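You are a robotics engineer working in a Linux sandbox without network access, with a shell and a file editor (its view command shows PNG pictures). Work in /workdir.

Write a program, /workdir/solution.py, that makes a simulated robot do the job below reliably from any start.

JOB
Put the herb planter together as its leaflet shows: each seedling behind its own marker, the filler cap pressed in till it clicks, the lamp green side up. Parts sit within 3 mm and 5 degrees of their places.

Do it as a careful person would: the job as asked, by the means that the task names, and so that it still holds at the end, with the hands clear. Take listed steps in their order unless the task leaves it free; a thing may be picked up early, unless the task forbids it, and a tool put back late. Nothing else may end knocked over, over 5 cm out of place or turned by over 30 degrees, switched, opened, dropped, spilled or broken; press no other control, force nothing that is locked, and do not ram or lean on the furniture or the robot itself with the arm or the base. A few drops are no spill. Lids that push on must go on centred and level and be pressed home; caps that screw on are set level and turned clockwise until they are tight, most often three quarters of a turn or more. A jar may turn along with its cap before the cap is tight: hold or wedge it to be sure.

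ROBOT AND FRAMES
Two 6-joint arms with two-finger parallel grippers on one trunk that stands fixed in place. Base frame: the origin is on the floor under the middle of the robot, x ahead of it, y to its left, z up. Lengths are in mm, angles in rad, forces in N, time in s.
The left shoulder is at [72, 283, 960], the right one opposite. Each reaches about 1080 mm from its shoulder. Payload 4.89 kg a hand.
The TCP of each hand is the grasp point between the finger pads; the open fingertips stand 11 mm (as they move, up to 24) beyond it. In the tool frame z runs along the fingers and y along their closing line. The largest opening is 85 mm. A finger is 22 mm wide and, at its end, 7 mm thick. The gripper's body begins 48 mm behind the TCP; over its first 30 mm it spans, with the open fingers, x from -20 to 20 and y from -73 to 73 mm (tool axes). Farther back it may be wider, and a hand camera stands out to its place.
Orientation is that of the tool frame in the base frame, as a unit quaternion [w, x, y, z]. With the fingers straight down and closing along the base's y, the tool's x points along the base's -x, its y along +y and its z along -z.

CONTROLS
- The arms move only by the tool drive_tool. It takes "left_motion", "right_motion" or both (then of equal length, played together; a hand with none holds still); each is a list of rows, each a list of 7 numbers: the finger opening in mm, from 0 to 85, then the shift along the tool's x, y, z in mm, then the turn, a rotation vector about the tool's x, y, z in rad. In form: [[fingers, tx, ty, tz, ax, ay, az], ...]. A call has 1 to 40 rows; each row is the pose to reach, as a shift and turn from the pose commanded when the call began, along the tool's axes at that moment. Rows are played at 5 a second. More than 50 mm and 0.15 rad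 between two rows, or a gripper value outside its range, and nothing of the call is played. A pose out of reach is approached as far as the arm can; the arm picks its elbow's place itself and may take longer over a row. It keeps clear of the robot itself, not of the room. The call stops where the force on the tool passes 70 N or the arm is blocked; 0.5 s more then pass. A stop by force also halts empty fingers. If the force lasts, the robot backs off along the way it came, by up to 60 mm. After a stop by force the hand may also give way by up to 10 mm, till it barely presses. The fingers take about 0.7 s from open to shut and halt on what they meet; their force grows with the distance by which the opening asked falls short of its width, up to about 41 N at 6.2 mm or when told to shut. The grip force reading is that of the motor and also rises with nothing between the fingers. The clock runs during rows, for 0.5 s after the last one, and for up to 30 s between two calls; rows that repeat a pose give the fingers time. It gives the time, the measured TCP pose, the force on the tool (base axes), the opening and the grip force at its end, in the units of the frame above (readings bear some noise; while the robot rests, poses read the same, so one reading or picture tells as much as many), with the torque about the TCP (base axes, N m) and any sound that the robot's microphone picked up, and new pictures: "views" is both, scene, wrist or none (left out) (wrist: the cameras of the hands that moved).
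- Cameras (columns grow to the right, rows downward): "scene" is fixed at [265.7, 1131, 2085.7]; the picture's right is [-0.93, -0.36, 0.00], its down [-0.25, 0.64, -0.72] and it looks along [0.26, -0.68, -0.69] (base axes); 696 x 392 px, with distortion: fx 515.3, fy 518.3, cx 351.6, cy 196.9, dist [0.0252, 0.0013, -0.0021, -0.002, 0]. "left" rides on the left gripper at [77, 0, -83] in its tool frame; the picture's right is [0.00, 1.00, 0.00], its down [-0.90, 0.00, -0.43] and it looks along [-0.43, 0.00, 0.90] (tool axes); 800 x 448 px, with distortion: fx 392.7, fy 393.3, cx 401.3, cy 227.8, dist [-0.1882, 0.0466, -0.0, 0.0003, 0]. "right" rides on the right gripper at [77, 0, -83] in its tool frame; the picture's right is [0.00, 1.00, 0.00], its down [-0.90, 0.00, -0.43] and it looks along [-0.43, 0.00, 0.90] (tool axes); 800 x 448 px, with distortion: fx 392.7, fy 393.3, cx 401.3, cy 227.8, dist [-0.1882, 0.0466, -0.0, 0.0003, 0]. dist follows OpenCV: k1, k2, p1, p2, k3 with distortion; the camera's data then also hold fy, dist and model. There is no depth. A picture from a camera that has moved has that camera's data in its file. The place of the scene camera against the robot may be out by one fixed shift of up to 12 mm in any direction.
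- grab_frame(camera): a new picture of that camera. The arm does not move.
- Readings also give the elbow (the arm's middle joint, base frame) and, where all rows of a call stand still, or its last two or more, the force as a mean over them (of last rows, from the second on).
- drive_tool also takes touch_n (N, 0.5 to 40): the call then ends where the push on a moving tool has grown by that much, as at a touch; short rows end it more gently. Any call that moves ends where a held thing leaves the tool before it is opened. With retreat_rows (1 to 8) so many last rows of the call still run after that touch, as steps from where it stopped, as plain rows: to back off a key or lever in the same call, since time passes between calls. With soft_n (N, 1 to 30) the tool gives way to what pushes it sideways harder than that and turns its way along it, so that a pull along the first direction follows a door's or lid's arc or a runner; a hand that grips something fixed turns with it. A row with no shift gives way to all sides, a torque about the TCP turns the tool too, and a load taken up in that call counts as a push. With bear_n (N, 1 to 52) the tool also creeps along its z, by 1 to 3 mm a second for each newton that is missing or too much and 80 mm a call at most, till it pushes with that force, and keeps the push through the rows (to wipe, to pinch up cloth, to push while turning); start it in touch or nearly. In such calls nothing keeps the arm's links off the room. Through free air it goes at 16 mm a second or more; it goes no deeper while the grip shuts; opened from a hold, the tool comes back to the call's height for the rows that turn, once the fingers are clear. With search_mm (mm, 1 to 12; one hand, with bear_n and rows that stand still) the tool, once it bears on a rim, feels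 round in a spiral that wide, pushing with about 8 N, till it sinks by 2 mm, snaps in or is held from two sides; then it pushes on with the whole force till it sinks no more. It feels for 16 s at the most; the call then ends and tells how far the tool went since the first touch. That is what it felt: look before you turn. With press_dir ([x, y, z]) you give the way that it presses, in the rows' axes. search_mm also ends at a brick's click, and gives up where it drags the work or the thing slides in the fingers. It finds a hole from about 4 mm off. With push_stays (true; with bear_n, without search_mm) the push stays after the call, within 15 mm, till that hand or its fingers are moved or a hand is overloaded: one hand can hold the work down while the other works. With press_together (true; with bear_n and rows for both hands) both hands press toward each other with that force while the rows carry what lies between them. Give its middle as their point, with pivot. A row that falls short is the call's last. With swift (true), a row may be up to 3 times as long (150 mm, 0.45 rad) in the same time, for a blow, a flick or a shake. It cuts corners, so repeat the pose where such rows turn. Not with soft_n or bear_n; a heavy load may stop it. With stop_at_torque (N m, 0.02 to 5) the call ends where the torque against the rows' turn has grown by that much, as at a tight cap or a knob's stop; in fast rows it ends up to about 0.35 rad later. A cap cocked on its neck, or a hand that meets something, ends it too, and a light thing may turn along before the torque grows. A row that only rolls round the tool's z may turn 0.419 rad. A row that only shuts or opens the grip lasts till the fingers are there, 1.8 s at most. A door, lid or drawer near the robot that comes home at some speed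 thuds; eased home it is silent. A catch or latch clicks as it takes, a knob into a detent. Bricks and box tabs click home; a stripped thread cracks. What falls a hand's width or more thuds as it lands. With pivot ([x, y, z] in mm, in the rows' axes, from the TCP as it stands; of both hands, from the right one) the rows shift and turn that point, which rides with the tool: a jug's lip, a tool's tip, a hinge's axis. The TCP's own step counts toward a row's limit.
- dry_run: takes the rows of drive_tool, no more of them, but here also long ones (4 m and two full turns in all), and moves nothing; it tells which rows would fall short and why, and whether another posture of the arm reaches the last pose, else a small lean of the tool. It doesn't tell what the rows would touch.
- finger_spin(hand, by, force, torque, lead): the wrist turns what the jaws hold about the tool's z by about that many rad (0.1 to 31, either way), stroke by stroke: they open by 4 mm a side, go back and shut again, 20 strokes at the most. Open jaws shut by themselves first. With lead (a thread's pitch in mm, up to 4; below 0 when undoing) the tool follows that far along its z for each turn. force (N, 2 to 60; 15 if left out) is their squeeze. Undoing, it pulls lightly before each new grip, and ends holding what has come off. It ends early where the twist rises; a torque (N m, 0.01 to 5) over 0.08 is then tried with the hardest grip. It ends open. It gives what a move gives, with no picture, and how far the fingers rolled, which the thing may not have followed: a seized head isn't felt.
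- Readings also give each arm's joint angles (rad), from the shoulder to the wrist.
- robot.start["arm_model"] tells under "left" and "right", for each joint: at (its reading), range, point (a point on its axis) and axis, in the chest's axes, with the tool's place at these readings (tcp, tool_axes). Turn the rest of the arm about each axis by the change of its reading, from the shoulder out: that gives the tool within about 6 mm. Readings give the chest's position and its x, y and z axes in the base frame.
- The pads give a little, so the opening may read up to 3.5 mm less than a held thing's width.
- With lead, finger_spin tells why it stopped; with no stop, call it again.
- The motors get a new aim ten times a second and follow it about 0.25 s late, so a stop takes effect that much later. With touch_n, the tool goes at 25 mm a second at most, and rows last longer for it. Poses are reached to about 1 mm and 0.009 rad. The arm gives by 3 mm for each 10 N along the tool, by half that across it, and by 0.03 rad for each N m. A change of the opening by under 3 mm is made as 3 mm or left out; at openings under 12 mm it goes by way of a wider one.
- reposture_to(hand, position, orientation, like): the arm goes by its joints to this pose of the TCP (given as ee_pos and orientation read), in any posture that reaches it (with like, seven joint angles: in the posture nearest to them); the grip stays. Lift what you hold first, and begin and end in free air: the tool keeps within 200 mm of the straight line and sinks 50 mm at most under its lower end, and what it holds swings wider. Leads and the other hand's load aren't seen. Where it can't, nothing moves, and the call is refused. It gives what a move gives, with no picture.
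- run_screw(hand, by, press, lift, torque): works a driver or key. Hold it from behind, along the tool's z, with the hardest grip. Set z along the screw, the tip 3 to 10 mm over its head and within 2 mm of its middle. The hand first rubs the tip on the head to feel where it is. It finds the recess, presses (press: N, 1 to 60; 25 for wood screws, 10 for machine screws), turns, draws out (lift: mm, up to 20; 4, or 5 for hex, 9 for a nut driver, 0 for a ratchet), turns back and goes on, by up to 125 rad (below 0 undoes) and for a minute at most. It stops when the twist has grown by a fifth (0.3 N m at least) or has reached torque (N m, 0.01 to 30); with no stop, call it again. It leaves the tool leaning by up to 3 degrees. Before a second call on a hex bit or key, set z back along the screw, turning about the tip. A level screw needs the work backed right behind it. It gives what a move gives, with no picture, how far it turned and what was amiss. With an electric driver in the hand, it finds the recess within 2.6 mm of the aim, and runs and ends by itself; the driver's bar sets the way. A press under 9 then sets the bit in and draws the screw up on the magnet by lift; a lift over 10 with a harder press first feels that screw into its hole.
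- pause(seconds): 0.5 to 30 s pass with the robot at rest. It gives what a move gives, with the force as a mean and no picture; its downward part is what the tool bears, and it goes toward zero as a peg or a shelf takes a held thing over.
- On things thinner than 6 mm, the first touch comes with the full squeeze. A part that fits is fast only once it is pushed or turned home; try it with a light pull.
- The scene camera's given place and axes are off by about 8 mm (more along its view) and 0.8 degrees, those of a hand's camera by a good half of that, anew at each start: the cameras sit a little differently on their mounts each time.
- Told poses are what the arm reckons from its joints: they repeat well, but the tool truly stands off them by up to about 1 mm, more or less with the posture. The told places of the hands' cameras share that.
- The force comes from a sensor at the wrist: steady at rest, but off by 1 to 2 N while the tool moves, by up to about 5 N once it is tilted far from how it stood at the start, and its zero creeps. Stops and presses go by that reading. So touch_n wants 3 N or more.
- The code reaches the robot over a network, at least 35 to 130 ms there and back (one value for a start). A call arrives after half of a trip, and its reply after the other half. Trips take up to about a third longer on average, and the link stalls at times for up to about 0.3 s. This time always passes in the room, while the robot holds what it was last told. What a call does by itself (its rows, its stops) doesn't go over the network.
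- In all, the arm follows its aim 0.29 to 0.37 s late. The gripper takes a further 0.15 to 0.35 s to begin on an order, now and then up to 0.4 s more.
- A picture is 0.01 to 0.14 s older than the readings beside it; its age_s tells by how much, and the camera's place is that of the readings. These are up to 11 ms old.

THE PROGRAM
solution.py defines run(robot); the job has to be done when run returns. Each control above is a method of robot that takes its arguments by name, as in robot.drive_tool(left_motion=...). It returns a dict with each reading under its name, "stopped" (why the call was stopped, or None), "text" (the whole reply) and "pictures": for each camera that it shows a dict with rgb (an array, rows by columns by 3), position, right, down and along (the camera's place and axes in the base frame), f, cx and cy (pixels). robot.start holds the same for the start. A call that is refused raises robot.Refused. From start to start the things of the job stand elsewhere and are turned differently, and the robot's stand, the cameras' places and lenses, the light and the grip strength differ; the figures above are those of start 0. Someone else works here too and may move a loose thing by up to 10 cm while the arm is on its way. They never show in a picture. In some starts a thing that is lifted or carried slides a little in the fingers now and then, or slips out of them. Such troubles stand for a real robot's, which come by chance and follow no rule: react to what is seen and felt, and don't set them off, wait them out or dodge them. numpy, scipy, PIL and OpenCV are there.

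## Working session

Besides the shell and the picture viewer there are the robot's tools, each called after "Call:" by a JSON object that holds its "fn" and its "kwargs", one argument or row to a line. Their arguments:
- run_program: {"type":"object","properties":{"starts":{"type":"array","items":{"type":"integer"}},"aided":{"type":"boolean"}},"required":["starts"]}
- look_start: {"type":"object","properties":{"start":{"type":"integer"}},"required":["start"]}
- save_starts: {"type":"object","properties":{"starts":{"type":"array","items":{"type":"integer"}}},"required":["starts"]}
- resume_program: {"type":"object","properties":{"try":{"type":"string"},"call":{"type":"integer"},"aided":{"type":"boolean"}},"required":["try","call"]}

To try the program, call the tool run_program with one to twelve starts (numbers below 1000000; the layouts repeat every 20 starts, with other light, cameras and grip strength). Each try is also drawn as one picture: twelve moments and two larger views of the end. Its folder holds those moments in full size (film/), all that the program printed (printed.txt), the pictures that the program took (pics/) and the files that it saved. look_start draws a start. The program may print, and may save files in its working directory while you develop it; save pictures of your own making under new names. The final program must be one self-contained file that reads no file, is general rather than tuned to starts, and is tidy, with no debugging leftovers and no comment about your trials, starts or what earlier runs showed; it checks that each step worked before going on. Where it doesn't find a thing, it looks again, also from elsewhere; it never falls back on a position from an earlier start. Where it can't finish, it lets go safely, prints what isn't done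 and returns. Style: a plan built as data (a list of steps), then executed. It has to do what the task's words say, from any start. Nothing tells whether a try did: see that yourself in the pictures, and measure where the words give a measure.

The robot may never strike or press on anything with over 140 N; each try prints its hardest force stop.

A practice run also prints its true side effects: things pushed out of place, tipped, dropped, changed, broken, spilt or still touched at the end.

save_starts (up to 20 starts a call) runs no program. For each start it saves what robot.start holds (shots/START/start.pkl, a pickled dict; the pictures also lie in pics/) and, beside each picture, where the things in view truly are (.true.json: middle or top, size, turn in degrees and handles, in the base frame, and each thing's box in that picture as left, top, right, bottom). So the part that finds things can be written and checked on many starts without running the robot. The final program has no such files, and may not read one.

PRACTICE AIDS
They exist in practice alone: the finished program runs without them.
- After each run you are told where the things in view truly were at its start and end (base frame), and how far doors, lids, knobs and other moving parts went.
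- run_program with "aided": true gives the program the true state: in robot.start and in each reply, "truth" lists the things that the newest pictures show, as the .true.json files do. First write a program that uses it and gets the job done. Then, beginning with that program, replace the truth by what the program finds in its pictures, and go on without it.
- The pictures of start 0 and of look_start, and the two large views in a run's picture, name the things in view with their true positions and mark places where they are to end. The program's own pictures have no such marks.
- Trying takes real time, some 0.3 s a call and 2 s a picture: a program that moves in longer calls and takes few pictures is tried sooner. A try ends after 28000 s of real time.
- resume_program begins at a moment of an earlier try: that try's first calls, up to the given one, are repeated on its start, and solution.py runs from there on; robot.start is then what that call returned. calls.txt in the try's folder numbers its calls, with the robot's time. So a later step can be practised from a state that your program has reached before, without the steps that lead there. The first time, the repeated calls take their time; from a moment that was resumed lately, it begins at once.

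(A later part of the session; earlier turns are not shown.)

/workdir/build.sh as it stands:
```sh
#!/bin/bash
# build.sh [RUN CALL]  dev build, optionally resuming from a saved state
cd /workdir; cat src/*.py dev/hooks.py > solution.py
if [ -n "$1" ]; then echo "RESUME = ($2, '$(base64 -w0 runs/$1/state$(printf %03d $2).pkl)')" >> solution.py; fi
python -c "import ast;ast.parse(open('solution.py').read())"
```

```bash
cd /workdir && ./build.sh && wc -l src/*.py solution.py && cat src/f_steps.py
```

```text
   120 src/a_geometry.py
   325 src/b_shapes.py
   260 src/c_vision.py
   153 src/d_arms.py
   303 src/e_bench.py
   528 src/f_steps.py
  1787 solution.py
  3476 total

# ---------------------------------------------------------------- the plan

# point: where the pads meet the part; heading: 0 closes along its y; bite: how far the
# fingertips go beyond the point; squeeze and spread: the openings to hold and to clear it;
# tilts: how far the tool may lean from the part's z; cost: how much other grips are preferred.
Grip = namedtuple('Grip', 'point heading width bite squeeze spread tilts cost')
UPRIGHT = (0, 10, 20, 30, 38, 45, 52, -10, -20, -30, -38, -45, -52)
STEEP = (52, 60, 70, -60, -70)
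CROSSWISE = (77, 90, 105, -77, -90, -105)
UPENDED = (120, 135, -120, -135)
GRIPS = {
    'float': [Grip((0, 0, -16), 0, 12, 10, 0, 32, UPRIGHT[:7], 0),
              Grip((0, 0, -22), 0, 12, 2, 0, 32, STEEP, 15),
              Grip((0, 0, -50), 0, 12, 6, 0, 32, CROSSWISE, 10)],
    'deck': [Grip((0, -34.4, -4), heading, 51, bite, 0, 62, tilts, 0) for heading in (0, 180)
             for bite, tilts in ((4.5, (0,)), (3, (10, -10)))]
            + [Grip((x, 12, -4), heading, 29, 4.5, 0, 42, (0,), 15) for x in (-36, 36) for heading in (90, 270)],
    'cup': [Grip((0, 0, -5), 0, 56, 7, 48.5, 68, UPRIGHT + STEEP[1:], 0),
            Grip((0, 0, -7), 0, 56, 10, 48.5, 68, CROSSWISE, 0),
            Grip((0, 0, -38), 0, 39, 6, 35, 62, UPENDED, 10)],
    'seedling': [Grip((0, 0, -8), 0, 35, 7, 30, 47, UPRIGHT + STEEP[1:], 0),
                 Grip((0, 0, -12), 0, 35, 10, 30, 47, CROSSWISE, 0)],
    'marker': [Grip((0, 0, -7), heading, 38, bite, 0, 49, tilts, 9 - bite) for heading in (90, 270)
               for bite, tilts in ((9, UPRIGHT), (-3, (70, -70)), (-5, (60, -60)), (0.8, (90, -90)))],
    'cap': [Grip((0, 0, -5), 0, 36, 4.5, 33, 48, UPRIGHT, 0),
            Grip((0, 0, -7), 0, 36, -2, 33, 48, (45, 52, 60, -45, -52) + UPENDED, 15)],
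    'post': [Grip((0, 0, -40), 0, 14, 14, 0, 34, UPRIGHT[:7], 0),
             Grip((0, 0, -65), 0, 14, 14, 0, 34, UPRIGHT[3:7], -3),
             *[Grip((0, 0, -65), 0, 14, bite, 0, 34, (tilt, -tilt), 30 - 3 * bite)
               for tilt, bite in ((70, 2), (60, 0), (48, -2.5))],
             Grip((0, 0, -100), 0, 14, 5, 0, 34, (90, -90), 10)],
    'lamp': [Grip((x, 0, -6), heading, 36, 9, 0, 50, UPRIGHT, abs(x) / 3)
             for x in (0, -25, 25, -50, 50) for heading in (0, 180)],
}
FINGERTIPS = Grip((0, 0, 0), 0, 0, 0, 0, 0, UPRIGHT[:3], 0)

# gauges: the big parts on which the right and the left camera are calibrated.
Survey = namedtuple('Survey', 'title gauges')
# seat: the part's top on its base; entry: how far it goes in; hover: how far over its seat it is
# lined up; drop: how far over it it may be let go; push: the force with which it may feel for its
# hole; hides: it covers its base, which has to be measured before it is fetched.
Insert = namedtuple('Insert', 'title kind base seat entry hover drop push hides', defaults=(0, 10, False))
Press = namedtuple('Press', 'title kind forces')
Check = namedtuple('Check', 'title')

COLUMNS = {'sage': -CUP_PITCH, 'dill': 0.0, 'mint': CUP_PITCH}
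PLAN = [
    Survey('find the parts', ('deck', 'trough')),
    Insert('float into its tube', 'float', 'trough', (*FLOAT_AT, 36), 35, 50),
    Insert('deck onto the trough', 'deck', 'trough', (0, 0, 10), 6, 56, drop=2, hides=True),
    *[Insert(f'net cup for the {herb}', 'cup', 'deck', (COLUMNS[herb], CUP_ROW, 10), 45, 60, drop=12)
      for herb in reversed(HERBS)],
    *[Insert(f'{herb} seedling', f'{herb} seedling', 'deck', (COLUMNS[herb], CUP_ROW, 27), 53, 66, drop=10, push=0)
      for herb in HERBS],
    *[Insert(f'{herb} marker', f'{herb} marker', 'deck', (COLUMNS[herb], SLOT_ROW, 26), 24, 38, drop=6)
      for herb in HERBS],
    Insert('filler cap into its hole', 'cap', 'deck', (*CAP_AT, 14), 5, 26, drop=3),
    Press('filler cap pressed till it clicks', 'cap', (12, 20, 28, 36, 44, 52)),
    Insert('left post', 'post', 'deck', (-POST_SPAN, CUP_ROW, 154), 45, 67),
    Insert('right post', 'post', 'deck', (POST_SPAN, CUP_ROW, 154), 45, 67),
    Insert('lamp, green side up', 'lamp', 'deck', (0, CUP_ROW, 151), 19, 34, hides=True),
    Check('last look at the planter'),
]
MOST_TRIES = 12

# ---------------------------------------------------------------- handling parts

STAND_OFF = 70.0
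# Likely errors of a held part about the tool's axes: as it was gripped, and after it has slid.
IN_HAND = (0.3, 0.8, 0.3, 0.5, 0.5, 0.8)
SLID = (0.5, 5, 0.5, 3, 0.6, 3)
SIDESTEPS = (0, 0, 3, -3, 5.5, -5.5)  # along the camera's sight, for one try at a seat after another
Berth = namedtuple('Berth', 'at entry hover drop push')  # a pose to take a part from or bring it to
Way = namedtuple('Way', 'cost arm grip hold tool')       # hold: the tool in the part's frame


def holds(shape, grips):
    """The ways to grip a part: their cost, the grip, and the tool in the part's frame."""
    ways = []
    for grip in grips:
        for tilt in grip.tilts:
            tool = (shift(*grip.point) @ turn(Z, grip.heading) @ turn(Y, -tilt) @ DOWN
                    @ shift(z=grip.bite - fingertip(grip.width)))
            if shape.distance(carry(tool, hand_points(grip.spread)[2]), 20).min() > 3:
                ways.append((grip.cost + 3 * (tilt < 0), grip, tool))
    return ways


def squared(held, planned, point):
    """A part's pose in the tool's frame, once the pads have centred it and squared it to themselves."""
    axes = swing(held[:3, :3] @ planned[1, :3], Y) @ pose(held[:3, :3])
    return shift(*carry(held, point) * [1, 0, 1]) @ axes @ shift(*-point)


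def sits(shape, at, seat):
    """Whether a pose is that of a seat."""
    seat = nearest(shape, seat, at)
    x, y, z = carry(at, -Z * min(shape.height / 2, 25)) - carry(seat, -Z * min(shape.height / 2, 25))
    return np.hypot(x, y) < 3.2 and abs(z) < 3 and turned(at, seat) < 5


class Hands(Bench):
    """Takes parts up and puts them down."""

    def best_way(self, arm, grip, hold, thing, berth, limit=np.inf, lax=0):
        """The easiest way for the hand to meet a part in a berth; its cost is endless if there is none."""
        things, best = self.others(thing), Way(np.inf, arm, grip, hold, None)
        floor = min(self.table + BOARD, carry(berth.at, thing.shape.skin)[:, 2].min())
        for count, spun in enumerate(spins(thing.shape, berth.at)):
            tool = spun @ hold
            lean = angle(tool[:3, 2], -Z)
            cost = lean / 10 + (lean / 17) ** 2 + 40 * count * thing.shape.half_turn
            if cost > min(limit, best.cost) or not all(
                    arm.reaches(stop, 4 - lax) for stop in (tool, tool @ shift(z=-STAND_OFF), shift(z=berth.hover) @ tool)):
                continue
            posture = arm.posture(tool)
            cost += abs(posture.roll) / 60 + 60 / (posture.slack + 5)
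            cost += 12 * sum(apart(tool, failed) < 15 and turned(tool, failed) < 25 for failed in self.letdowns)
            if cost > min(limit, best.cost):
                continue
            gaps = self.gaps(arm, tool, grip.width, things, floor=floor)
            if berth.drop and -berth.drop - lax < gaps.min() < 0:
                tool = shift(z=min(0.3 - gaps.min(), berth.drop)) @ tool
                gaps = self.gaps(arm, tool, grip.width, things, floor=floor)
            passes = [(tool @ shift(z=-back), grip.spread) for back in (0, 15, 35, STAND_OFF)]
            for stop, opening in passes + [(shift(z=berth.hover * share) @ tool, grip.width) for share in (0.5, 1)]:
                if gaps.min() >= -lax:
                    gaps = np.minimum(gaps, self.gaps(arm, stop, opening, things, floor=floor))
            cost += 6 * np.sum(np.clip(1 - gaps / 10, 0, 1) ** 2)
            if gaps.min() >= -lax and cost < best.cost:
                best = Way(cost, arm, grip, hold, tool)
        return best

    def way_in(self, arm, berth):
        """The way to bring the held thing into a berth, if need be with less than the usual room."""
        for lax in (0, 3):
            way = self.best_way(arm, arm.grip, inverse(arm.hold), arm.load, berth, lax=lax)
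            if way.cost < np.inf:
                return way
        return None

    def choose(self, thing, start, goal, options):
        """The arm and grip with which a thing can be both taken from one berth and put into another."""
        best = Way(np.inf, None, None, None, None)
        for cost, arm, grip, hold in options:
            take = self.best_way(arm, grip, hold, thing, start, best.cost - cost)
            cost += take.cost
            if cost < best.cost:
                cost += self.best_way(arm, grip, hold, thing, goal, best.cost - cost).cost
                best = take._replace(cost=cost) if cost < best.cost else best
        return best

    def options(self, thing, berth=None):
        """All arms and grips for a thing, or those that can meet it in a berth."""
        return [(cost, arm, grip, hold) for cost, grip, hold in holds(thing.shape, GRIPS[thing.family])
                for arm in self.arms if not berth or self.best_way(arm, grip, hold, thing, berth).cost < np.inf]

    def rests(self, thing, at):
        """Berths in which a thing may wait: where it is at a pose, or in front of the trough."""
        shape, lying = thing.shape, Thing(thing.kind, at)
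        spots = [(*lying.middle[:2], lying.skin[:, 2].min())]
        spots += [(*carry(trough.at, (0, -125, 0))[:2], self.table) for trough in self.all('trough')]
        leans = [0] * (0 in shape.stands) + [lean for lean in shape.lies if lean < 120]
        for spot, lean in product(spots, leans):
            for yaw in range(0, 360, 30) if lean else [0]:
                rest = shift(*spot) @ shape.resting(turn(X, lean), yaw)
                skin = carry(rest, shape.skin)
                if (spot[2] < self.table + 12 and skin[:, 0].min() > WORKSPACE[0, 0] + 25
                        and all(other.distance(skin, 10).min() > 8 for other in self.others(thing))):
                    yield Berth(rest, 0, 40, 4, 0)

    def detour(self, thing, start, goal):
        """A way to a rest from which a thing can go to its goal, or at least is no longer upside down."""
        takes, puts = self.options(thing, start), self.options(thing, goal)
        best = Way(np.inf, None, None, None, None), None
        for rest in self.rests(thing, thing.at):
            way = self.choose(thing, start, rest, takes)
            if way.cost < best[0].cost:
                onward = self.choose(thing, rest._replace(drop=0), goal, puts).cost
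                cost = way.cost + (min(onward, 200) if thing.at[2, 2] < -0.5 else onward)
                best = (way._replace(cost=cost), rest) if cost < best[0].cost else best
        return best

    def fetch(self, thing, way, rise):
        """Takes a thing and lifts it clear."""
        arm, grip, hold = way.arm, way.grip, inverse(thing.at) @ way.tool
        arm.opening = grip.spread
        views = [self.go(arm, way.tool @ shift(z=-STAND_OFF), look=True)]
        self.letdowns.append(way.tool)
        self.confirm(thing, views)
        arm.move(thing.at @ hold @ shift(z=-STAND_OFF))
        thing.doubtful, arm.grip = True, grip
        if arm.feel(arm.aim[:3, 2] * STAND_OFF, 5):
            if apart(arm.at, thing.at @ hold) > 3:
                raise Trouble(f'the hand met something on its way to the {thing.kind}')
            hold = inverse(thing.at) @ arm.aim @ shift(z=-1.5)
        views.append(arm.move(thing.at @ hold, look=True))
        self.confirm(thing, views)
        miss = carry(inverse(arm.at), (thing.at @ hold)[:3, 3]) * [1, 1, 0]
        if np.linalg.norm(miss) > 0.7:
            arm.move(arm.aim @ shift(*miss))
        held = inverse(arm.at) @ thing.at
        arm.fingers(grip.squeeze)
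        if not (grip.squeeze or grip.width) - 4 < arm.width < grip.width + 3:
            raise Trouble(f'the fingers missed the {thing.kind}')
        self.letdowns.pop()
        self.things += self.holder(thing)
        thing.home, thing.doubtful = thing.at, False
        arm.load, arm.setbacks, arm.misses, arm.sounds = thing, 0, 0, ''
        arm.hold = arm.gripped = squared(held, inverse(hold), carry(hold, fingertip(grip.width) * Z))
        self.look_at_load(arm, [arm.move(shift(z=rise) @ arm.aim, look=True)])

    def look_at_load(self, arm, views):
        """Sees how the held thing sits in the fingers, and whether it is still there."""
        thing, grip, tool = arm.load, arm.grip, views[-1].tool
        views, pads = [view.in_tool_frame() for view in views], shift(z=12)
        squash = pose(np.diag([1, np.clip(arm.span / grip.width, 0.8, 1) if grip.squeeze else 1, 1]))

        def seen(guess, freedom, reach):
            found = fit(views, thing.kind, squash @ guess, freedom, reach=reach, frame=pads)
            return found._replace(at=found.at @ inverse(squash @ guess) @ guess)

        found = seen(arm.gripped, IN_HAND, 3)
        if found.edges < 0.85:
            guesses = [shift(*-sunk * tool[2, :3]) @ about(pads[:3, 3], turn(Y, swung)) @ arm.gripped
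                       for sunk, swung in product((0, 4, 8, -5, -11), (0, -4, 4, -9, 9, -15, 15))]
            slid = max((seen(at, SLID, 4) for at in guesses), key=lambda other: other.edges * good(other))
            if good(slid) and slid.edges > found.edges + 0.13:
                found, arm.gripped = slid, slid.at
        if not good(found) and (found.colours < 0.3 or arm.width < max(grip.squeeze - 0.2, 1.5)):
            arm.load, thing.doubtful = None, True
            raise Trouble(f'the {thing.kind} has left the {arm.side} hand')
        arm.hold = found.at if good(found) else arm.gripped
        thing.at = tool @ arm.hold

    def lower(self, arm, goal, berth, early):
        """Lowers the held thing by feel till the tool is at its goal, or early mm over it.
        Returns how far it stayed over that."""
        def left():
            return arm.at[2, 3] - goal[2, 3] - early

        stopped = arm.feel(-Z * max(0.1, left() + early - berth.entry - 4), 3.5)
        if not stopped:
            arm.trim(shift(z=berth.entry + 4) @ goal)
        beyond = 3 if berth.push and not early else 0.5 - min(early, 0.5)
        for height, stride in ((berth.entry - early - 6, 1.2), (6, 3.5), (-beyond, 1.2)):
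            if not stopped and left() > max(height, -beyond) + 0.5:
                stopped = arm.feel(-Z * (left() - max(height, -beyond)), stride)
        for _ in range(2):
            if touched(stopped) and berth.push and left() > 2:
                arm.push(berth.push, search_mm=3)
                if left() > berth.entry - early - 3:
                    break
        return left()

    def release(self, arm):
        """Opens the fingers and draws the hand back. Returns a picture of what it has left."""
        if arm.load:
            arm.load.doubtful, arm.load = True, None
        arm.fingers(arm.grip.spread)
        arm.grip = None
        return arm.move(arm.drawn_in(arm.aim @ shift(z=-STAND_OFF)), look=True)

    def set_down(self, arm, berths):
        """Puts the held thing into the first of the berths that it can be brought to."""
        for berth in berths:
            if way := self.way_in(arm, berth):
                self.go(arm, shift(z=berth.hover) @ way.tool)
                self.lower(arm, way.tool, berth, 0)
                break
        else:
            arm.feel(-Z * (arm.load.skin[:, 2].min() - self.table), 3.5)
        self.release(arm)

    def put_back(self, arm):
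        thing = arm.load
        socket = thing.shape.socket * bool(self.holder(Thing(thing.kind, thing.home)))
        self.things = [other for other in self.things if other.kind != 'holder' or other.distance(
            carry(thing.home, [(0, 0, -thing.shape.height)]))[0] > 0]
        home = Berth(thing.home, socket, 60, 3, 8 * bool(socket and not thing.shape.leafy))
        self.set_down(arm, [home, *self.rests(thing, thing.home)])


# ---------------------------------------------------------------- doing the steps

class Job(Hands):
    """Carries the steps of a plan out, and keeps track of those that are done."""

    def __init__(self, robot, plan):
        super().__init__(robot, ['trough', *(step.kind for step in plan if isinstance(step, Insert)), 'leaflet'])
        self.plan = plan
        self.done = {}  # the steps that are done, each with its part
        self.missing[0].fitted = True

    def undone(self):
        return [step for step in self.plan if step not in self.done]

    def carry_out(self, step):
        action = {Survey: self.survey, Insert: self.insert, Press: self.press, Check: self.check}[type(step)]
        self.done[step] = action(step)

    def the(self, kind):
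        """The known things of a kind, after a search of the table if there are none."""
        for sweeps in ([], SWEEPS):
            self.comb(sweeps)
            if self.all(kind):
                return self.all(kind)[0]
        raise Trouble(f'the {kind} is not to be seen')

    def berth(self, step):
        return Berth(self.the(step.base).at @ shift(*step.seat), step.entry, step.hover, step.drop, step.push)

    def base(self):
        """The part by which the planter's place is told."""
        return next((deck for deck in self.all('deck') + self.missing if deck.kind == 'deck' and deck.fitted),
                    next(iter(self.all('trough')), None))

    # ------------------------------------------------------------ the steps

    def survey(self, step):
        albums = [(self.calibrate(arm, gauge), self.half(arm)) for arm, gauge in zip(self.arms, step.gauges)]
        for arm, (views, _) in zip(self.arms, albums):
            self.balance(arm, views)
        middle = self.the('trough').at[1, 3]
        self.region = np.c_[WORKSPACE[:, 0], [middle - TABLE_SPAN, middle + TABLE_SPAN]]
        self.gather('leaflet', [([view for views, _ in albums for view in views], WORKSPACE)], 0)
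        self.gather_all(albums, 3)
        self.comb(SWEEPS[1:])

    def insert(self, step):
        loose = [thing for thing in self.all(step.kind) if not thing.fitted]
        arm = next((arm for arm in self.arms if arm.load), None)
        if arm and arm.load not in loose:
            self.put_back(arm)
            raise Trouble('another part was in the hand')
        thing = next((thing for thing in loose if not arm and sits(thing.shape, thing.at, self.berth(step).at)), None)
        if not thing:
            thing = self.deliver(arm or self.take(step), step)
        thing.fitted, thing.doubtful = True, False
        return thing

    def take(self, step):
        """Gets a part for a step into a hand that can bring it to its seat. Returns the arm."""
        for _ in range(4):
            if all(thing.fitted for thing in self.all(step.kind)):
                self.comb(SWEEPS)
            goal = self.berth(step)
            starts = {thing: Berth(thing.at, 0, step.hover, 0, 0) for thing in self.all(step.kind) if not thing.fitted}
            if not starts:
                raise Trouble(f'no {step.kind} is to be seen')
            ways = {thing: self.choose(thing, start, goal, self.options(thing)) for thing, start in starts.items()}
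            thing = min(ways, key=lambda thing: ways[thing].cost)
            way, rest = (ways[thing], None) if ways[thing].cost < np.inf else self.detour(thing, starts[thing], goal)
            if way.cost == np.inf:
                thing.doubtful = True
                raise Trouble(f'there is no way to grip the {thing.kind}')
            if step.hides:
                base = self.the(step.base)
                self.confirm(base, self.look_around(way.arm, base.at[:3, 3]))
            self.fetch(thing, way, step.hover)
            if not rest:
                return way.arm
            self.set_down(way.arm, [rest, starts[thing]._replace(drop=4)])
            self.hunt(thing)
        raise Trouble(f'the {step.kind} does not come to lie handily')

    def line_up(self, arm, step):
        """Brings the held thing over its seat, by sight. Returns the tool's pose with the thing
        seated, and how far over that it has to be let go."""
        thing, planned = arm.load, arm.gripped
        way = self.way_in(arm, self.berth(step))
        if not way:
            raise Trouble(f'the {thing.kind} cannot be brought to its seat as it is held')
        early = round((way.tool @ arm.hold)[2, 3] - self.berth(step).at[2, 3], 2)
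        above = shift(z=step.hover - early) @ way.tool
        views = [self.go(arm, arm.drawn_in(shift(z=14) @ above), look=True), arm.move(above, look=True)]
        for last in (False, False, True):
            self.look_at_load(arm, views)
            if apart(arm.gripped, planned) > 3 or turned(arm.gripped, planned) > 3:
                raise Trouble(f'the {thing.kind} has slid in the fingers')
            if not step.hides:
                self.confirm(self.the(step.base), views)
            hover = shift(z=step.hover) @ nearest(thing.shape, self.berth(step).at, thing.at)
            motion = hover @ inverse(thing.at)
            if last or apart(hover, thing.at) < 1.5 and turned(hover, thing.at) < 0.5:
                break
            views[1] = arm.move(motion @ arm.aim, look=True)
        aside = unit(np.cross(arm.aim[:3, 1], Z)) * SIDESTEPS[arm.misses] * bool(step.push)
        goal = pose((motion @ arm.aim)[:3, :3], (motion @ views[1].tool)[:3, 3] + aside)
        arm.move(shift(*arm.aim[:3, 3] - arm.at[:3, 3]) @ goal)
        return shift(z=-step.hover) @ goal, early

    def deliver(self, arm, step):
        """Puts the held thing into its seat, lets go and looks at it."""
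        thing = arm.load
        goal, early = self.line_up(arm, step)
        berth = self.berth(step)
        if self.lower(arm, goal, berth, early) > np.clip(step.entry / 2, 3, 6):
            arm.move(shift(z=goal[2, 3] + step.hover - arm.aim[2, 3]) @ arm.aim)
            arm.misses += 1
            raise Trouble(f'the {thing.kind} did not go in')
        thing.at = nearest(thing.shape, berth.at, thing.at)
        arm.hold = inverse(arm.at) @ thing.at
        found = self.measure(thing, [self.release(arm)], SEATED)
        if not (good(found) and weight(found) > 1.1 and sits(thing.shape, found.at, thing.at)):
            self.hunt(thing)
            if thing in self.missing or not sits(thing.shape, thing.at, self.berth(step).at):
                raise Trouble(f'the {thing.kind} does not sit right')
        return thing

    def press(self, step):
        cap = self.the(step.kind)
        berth = Berth(cap.at, 0, 20, 0, 0)
        way = min((self.best_way(arm, grip, hold, cap, berth)._replace(hold=cost)
                   for cost, grip, hold in holds(cap.shape, [FINGERTIPS]) for arm in self.arms),
                  key=lambda way: way.cost + way.hold)
        if way.cost == np.inf:
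            raise Trouble(f'there is no way to press the {cap.kind}')
        arm, hold, heard = way.arm, inverse(cap.at) @ way.tool, any('snap' in arm.sounds for arm in self.arms)
        arm.opening = 0
        self.confirm(self.base(), [self.go(arm, way.tool @ shift(z=-STAND_OFF), look=True)])
        arm.move(shift(z=10) @ cap.at @ hold)
        arm.grip, arm.sounds = FINGERTIPS, ''
        if not touched(arm.feel(-Z * 16, 1.5)):
            cap.doubtful = True
            raise Trouble(f'the {cap.kind} is not under the fingers')
        for force in step.forces:
            arm.push(force)
            if heard or 'snap' in arm.sounds:
                break
        self.release(arm)
        if not heard and 'snap' not in arm.sounds:
            print(f'No click was heard from the {cap.kind}; it is looked at instead.')
            views = self.look_around(arm, cap.middle)
            self.confirm(self.base(), views)
            if self.measure(cap, views, STANDING).at[2, 3] > cap.at[2, 3]:
                raise Trouble(f'the {cap.kind} is not home')
        return cap

    def check(self, step):
        base = self.the('deck')
        views = self.look_around(self.handiest(base.middle), base.middle + 50 * Z, FROM_THE_FRONT)
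        self.confirm(base, views)
        for thing in self.mounted():
            thing.doubtful = self.astray(thing, views)
        if any(thing.doubtful for thing in self.things):
            raise Trouble('a part does not seem to sit right')

    # ------------------------------------------------------------ putting things right

    def mounted(self):
        """The parts that sit in the planter's trough and deck."""
        return [thing for thing in self.things if thing.fitted and thing.kind not in ('trough', 'deck')]

    def astray(self, thing, views):
        """Whether the pictures show that a thing is not in the seat that it was put in."""
        step = next(step for step, part in self.done.items() if part is thing and isinstance(step, Insert))
        seat = self.berth(step).at
        found = self.measure(thing, views, SEATED)
        if good(found):
            return not sits(thing.shape, found.at, seat)
        return found.colours < 0.3 or found.count > 40 and found.edges < 0.4

    def hunt(self, thing):
        """Finds a thing again whose place is in doubt, and whatever it may have upset."""
        spot = np.r_[np.clip(thing.middle[:2], *self.region), min(thing.middle[2], self.table + 60)]
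        views = self.look_around(self.handiest(spot), spot)
        album = [(views, spot[:2] + [[-170], [170]])]
        held = [arm.load for arm in self.arms]
        near = [other for other in self.solid(*held) if other.distance(spot[None])[0] < 150 or other is thing]
        for other in near:
            if other is self.base() or not other.fitted:
                found = self.measure(other, views, TUMBLED if other.doubtful and not other.fitted else None)
                if good(found):
                    self.relocate(other, found.at)
                elif other.doubtful or found.count > 40:
                    self.lose(other)
        self.gather_all(album, 2)
        for other in near:
            if other in self.mounted() and self.base() in self.things and self.astray(other, views):
                self.done = {step: part for step, part in self.done.items() if part is not other}
                other.fitted = False
                self.lose(other)
        for other in near:
            other.doubtful = False
        self.gather_all(album, 5)
        self.comb(SWEEPS)

    def recover(self):
        """Frees the hands after a trouble, unless it is worth going on, and finds what is in doubt."""
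        for arm in self.arms:
            if arm.load:
                arm.setbacks += 1
                self.look_at_load(arm, [arm.look()])
                if arm.setbacks > 6 or arm.misses == len(SIDESTEPS):
                    self.put_back(arm)
            elif arm.grip:
                self.release(arm)
        while doubts := [thing for thing in self.things if thing.doubtful]:
            self.hunt(doubts[0])

    def finish(self):
        """Lets go of what is still held and takes both hands away."""
        for arm, _ in product(self.arms, range(3)):
            try:
                if arm.load:
                    self.look_at_load(arm, [arm.look()])
                    self.put_back(arm)
                elif arm.grip:
                    self.release(arm)
                self.park(arm)
            except Trouble as trouble:
                print(f'While clearing away: {trouble}')


def run(robot):
    job, troubles = Job(robot, PLAN), Counter()
    while job.undone() and troubles[job.undone()[0]] < MOST_TRIES:
        try:
            job.recover()
            job.carry_out(job.undone()[0])
        except Trouble as trouble:
            step = job.undone()[0]
            troubles[step] += 1
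            print(f'{step.title}: {trouble}')
    job.finish()
    print('Not done: ' + '; '.join(step.title for step in job.undone()) if job.undone() else 'The planter is done.')
```

Call:
{"fn": "run_program", "kwargs": {
  "starts": [100,101,102,119]
}}

```text
start 100: the program ran to its end; ended at 1244 s after 404 calls; force stops 0; side effects: none; picture: runs/022_start100/film.png
truly, at the start (base frame, mm): planter trough middle [790.0, 0.0, 787.0], turned -90.0 degrees; water-level float middle [820.0, -420.0, 811.0], turned -90.0 degrees; planter deck middle [790.0, -255.0, 772.0], turned 0.0 degrees; net cup middle [675.0, 280.0, 785.0], turned -90.0 degrees; sage seedling middle [675.0, 205.0, 814.0], turned -90.0 degrees; sage marker middle [675.0, 360.0, 785.0], turned -90.0 degrees; net cup middle [750.0, 280.0, 785.0], turned -90.0 degrees; dill seedling middle [750.0, 205.0, 812.0], turned -90.0 degrees; dill marker middle [750.0, 360.0, 785.0], turned -90.0 degrees; net cup middle [940.0, 277.0, 773.0], turned 71.0 degrees; mint seedling middle [825.0, 205.0, 810.0], turned -90.0 degrees; mint marker middle [825.0, 360.0, 785.0], turned -90.0 degrees; lamp post middle [665.0, -420.0, 857.0], turned -90.0 degrees; lamp post middle [735.0, -420.0, 857.0], turned -90.0 degrees; grow lamp middle [790.0, -367.0, 778.0], turned 0.0 degrees; filler cap middle [905.0, -417.0, 767.0], turned 0.0 degrees
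truly, at the end (base frame, mm): planter trough middle [790.0, 0.0, 787.0], turned -90.0 degrees; water-level float middle [758.0, 120.0, 809.0], turned 1.0 degrees; planter deck middle [791.0, 1.0, 827.0], turned -90.0 degrees; net cup middle [803.0, -72.0, 817.0], turned -75.0 degrees; sage seedling middle [802.0, 73.0, 850.0], turned -105.0 degrees; sage marker middle [751.0, 73.0, 836.0], turned -90.0 degrees; net cup middle [803.0, 1.0, 817.0], turned -90.0 degrees; dill seedling middle [803.0, 1.0, 848.0], turned -135.0 degrees; dill marker middle [751.0, 1.0, 836.0], turned -90.0 degrees; net cup middle [803.0, 72.0, 817.0], turned -89.0 degrees; mint seedling middle [802.0, -72.0, 846.0], turned -30.0 degrees; mint marker middle [751.0, -71.0, 836.0], turned -90.0 degrees; lamp post middle [802.0, 131.0, 889.0], turned -48.0 degrees; lamp post middle [802.0, -131.0, 889.0], turned -60.0 degrees; grow lamp middle [802.0, 1.0, 978.0], turned -90.0 degrees; filler cap middle [759.0, -120.0, 838.0], turned 135.0 degrees
deck onto the trough: the right arm was stopped in row 23 (right hand): the held thing left the tool; the commanded pose is now the measured one
deck onto the trough: the deck has left the right hand
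net cup for the sage: the deck is not where it was
net cup for the sage: the deck is not where it was
net cup for the sage: the deck is not where it was
dill marker: the dill marker has slid in the fingers
The planter is done.

start 101: the program ran to its end; ended at 973 s after 345 calls; force stops 0; side effects: none; picture: runs/022_start101/film.png
truly, at the start (base frame, mm): planter trough middle [790.0, 50.0, 787.0], turned -90.0 degrees; water-level float middle [820.0, -370.0, 811.0], turned -90.0 degrees; planter deck middle [790.0, -205.0, 772.0], turned 0.0 degrees; net cup middle [675.0, 330.0, 785.0], turned -90.0 degrees; sage seedling middle [675.0, 255.0, 814.0], turned -90.0 degrees; sage marker middle [675.0, 410.0, 785.0], turned -90.0 degrees; net cup middle [750.0, 330.0, 785.0], turned -90.0 degrees; dill seedling middle [750.0, 255.0, 812.0], turned -90.0 degrees; dill marker middle [750.0, 410.0, 785.0], turned -90.0 degrees; net cup middle [1014.0, 385.0, 777.0], turned -29.0 degrees; mint seedling middle [825.0, 255.0, 810.0], turned -90.0 degrees; mint marker middle [825.0, 410.0, 785.0], turned -90.0 degrees; lamp post middle [665.0, -370.0, 857.0], turned -90.0 degrees; lamp post middle [735.0, -370.0, 857.0], turned -90.0 degrees; grow lamp middle [790.0, -317.0, 778.0], turned 0.0 degrees; filler cap middle [905.0, -367.0, 767.0], turned 0.0 degrees
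truly, at the end (base frame, mm): planter trough middle [791.0, 47.0, 787.0], turned -94.0 degrees; water-level float middle [767.0, 170.0, 809.0], turned -24.0 degrees; planter deck middle [791.0, 48.0, 827.0], turned -94.0 degrees; net cup middle [799.0, -25.0, 817.0], turned -150.0 degrees; sage seedling middle [808.0, 118.0, 850.0], turned -109.0 degrees; sage marker middle [756.0, 123.0, 836.0], turned -94.0 degrees; net cup middle [803.0, 47.0, 817.0], turned 176.0 degrees; dill seedling middle [804.0, 48.0, 848.0], turned -139.0 degrees; dill marker middle [752.0, 51.0, 836.0], turned -94.0 degrees; net cup middle [807.0, 120.0, 817.0], turned -80.0 degrees; mint seedling middle [798.0, -24.0, 846.0], turned -139.0 degrees; mint marker middle [747.0, -21.0, 836.0], turned -94.0 degrees; lamp post middle [811.0, 177.0, 889.0], turned -36.0 degrees; lamp post middle [795.0, -84.0, 889.0], turned -79.0 degrees; grow lamp middle [804.0, 46.0, 978.0], turned -94.0 degrees; filler cap middle [752.0, -71.0, 838.0], turned 131.0 degrees
net cup for the sage: the hand met something on its way to the cup
The planter is done.

start 102: the program ran to its end; ended at 871 s after 328 calls; force stops 0; side effects: herb plug mint broken; picture: runs/022_start102/film.png
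truly, at the start (base frame, mm): planter trough middle [790.0, 50.0, 787.0], turned -90.0 degrees; water-level float middle [820.0, -370.0, 811.0], turned -90.0 degrees; planter deck middle [790.0, -205.0, 772.0], turned 0.0 degrees; net cup middle [675.0, 330.0, 785.0], turned -90.0 degrees; sage seedling middle [675.0, 255.0, 814.0], turned -90.0 degrees; sage marker middle [675.0, 410.0, 785.0], turned -90.0 degrees; net cup middle [750.0, 330.0, 785.0], turned -90.0 degrees; dill seedling middle [750.0, 255.0, 812.0], turned -90.0 degrees; dill marker middle [750.0, 410.0, 785.0], turned -90.0 degrees; net cup middle [920.0, 309.0, 777.0], turned -134.0 degrees; mint seedling middle [825.0, 255.0, 810.0], turned -90.0 degrees; mint marker middle [825.0, 410.0, 785.0], turned -90.0 degrees; lamp post middle [665.0, -370.0, 857.0], turned -90.0 degrees; lamp post middle [735.0, -370.0, 857.0], turned -90.0 degrees; grow lamp middle [790.0, -317.0, 778.0], turned 0.0 degrees; filler cap middle [905.0, -367.0, 767.0], turned 0.0 degrees
truly, at the end (base frame, mm): planter trough middle [790.0, 50.0, 787.0], turned -90.0 degrees; water-level float middle [758.0, 169.0, 809.0], turned -15.0 degrees; planter deck middle [790.0, 51.0, 827.0], turned -90.0 degrees; net cup middle [801.0, -22.0, 817.0], turned -150.0 degrees; sage seedling middle [801.0, 123.0, 850.0], turned -106.0 degrees; sage marker middle [751.0, 124.0, 836.0], turned -90.0 degrees; net cup middle [801.0, 51.0, 817.0], turned -180.0 degrees; dill seedling middle [803.0, 52.0, 848.0], turned -136.0 degrees; dill marker middle [750.0, 51.0, 836.0], turned -90.0 degrees; net cup middle [802.0, 122.0, 817.0], turned 180.0 degrees; mint seedling middle [802.0, -20.0, 846.0], turned -135.0 degrees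; mint marker middle [750.0, -20.0, 836.0], turned -90.0 degrees; lamp post middle [803.0, 181.0, 890.0], turned -45.0 degrees; lamp post middle [802.0, -81.0, 889.0], turned -76.0 degrees; grow lamp middle [803.0, 50.0, 978.0], turned -90.0 degrees; filler cap middle [758.0, -70.0, 838.0], turned 135.0 degrees
The planter is done.

start 119: the program ran to its end; ended at 857 s after 313 calls; force stops 0; side effects: herb plug mint broken; picture: runs/022_start119/film.png
truly, at the start (base frame, mm): planter trough middle [790.0, 50.0, 787.0], turned -90.0 degrees; water-level float middle [820.0, -370.0, 811.0], turned -90.0 degrees; planter deck middle [790.0, -205.0, 772.0], turned 0.0 degrees; net cup middle [663.0, 329.0, 785.0], turned -86.0 degrees; sage seedling middle [668.0, 254.0, 814.0], turned -86.0 degrees; sage marker middle [658.0, 409.0, 785.0], turned -86.0 degrees; net cup middle [738.0, 334.0, 785.0], turned -86.0 degrees; dill seedling middle [743.0, 259.0, 812.0], turned -86.0 degrees; dill marker middle [733.0, 413.0, 785.0], turned -86.0 degrees; net cup middle [813.0, 338.0, 785.0], turned -86.0 degrees; mint seedling middle [818.0, 263.0, 810.0], turned -86.0 degrees; mint marker middle [808.0, 418.0, 785.0], turned -86.0 degrees; lamp post middle [665.0, -370.0, 857.0], turned -90.0 degrees; lamp post middle [735.0, -370.0, 857.0], turned -90.0 degrees; grow lamp middle [790.0, -317.0, 778.0], turned 0.0 degrees; filler cap middle [905.0, -367.0, 767.0], turned 0.0 degrees
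truly, at the end (base frame, mm): planter trough middle [790.0, 50.0, 787.0], turned -90.0 degrees; water-level float middle [758.0, 170.0, 809.0], turned -15.0 degrees; planter deck middle [790.0, 51.0, 827.0], turned -90.0 degrees; net cup middle [802.0, -21.0, 817.0], turned -149.0 degrees; sage seedling middle [801.0, 124.0, 850.0], turned -101.0 degrees; sage marker middle [751.0, 123.0, 836.0], turned -90.0 degrees; net cup middle [803.0, 50.0, 817.0], turned -89.0 degrees; dill seedling middle [802.0, 52.0, 848.0], turned -131.0 degrees; dill marker middle [751.0, 51.0, 836.0], turned -90.0 degrees; net cup middle [802.0, 123.0, 817.0], turned -86.0 degrees; mint seedling middle [802.0, -22.0, 846.0], turned -131.0 degrees; mint marker middle [750.0, -20.0, 836.0], turned -90.0 degrees; lamp post middle [802.0, 181.0, 889.0], turned -45.0 degrees; lamp post middle [802.0, -81.0, 889.0], turned -75.0 degrees; grow lamp middle [801.0, 51.0, 978.0], turned -90.0 degrees; filler cap middle [759.0, -70.0, 838.0], turned 136.0 degrees
The planter is done.
```

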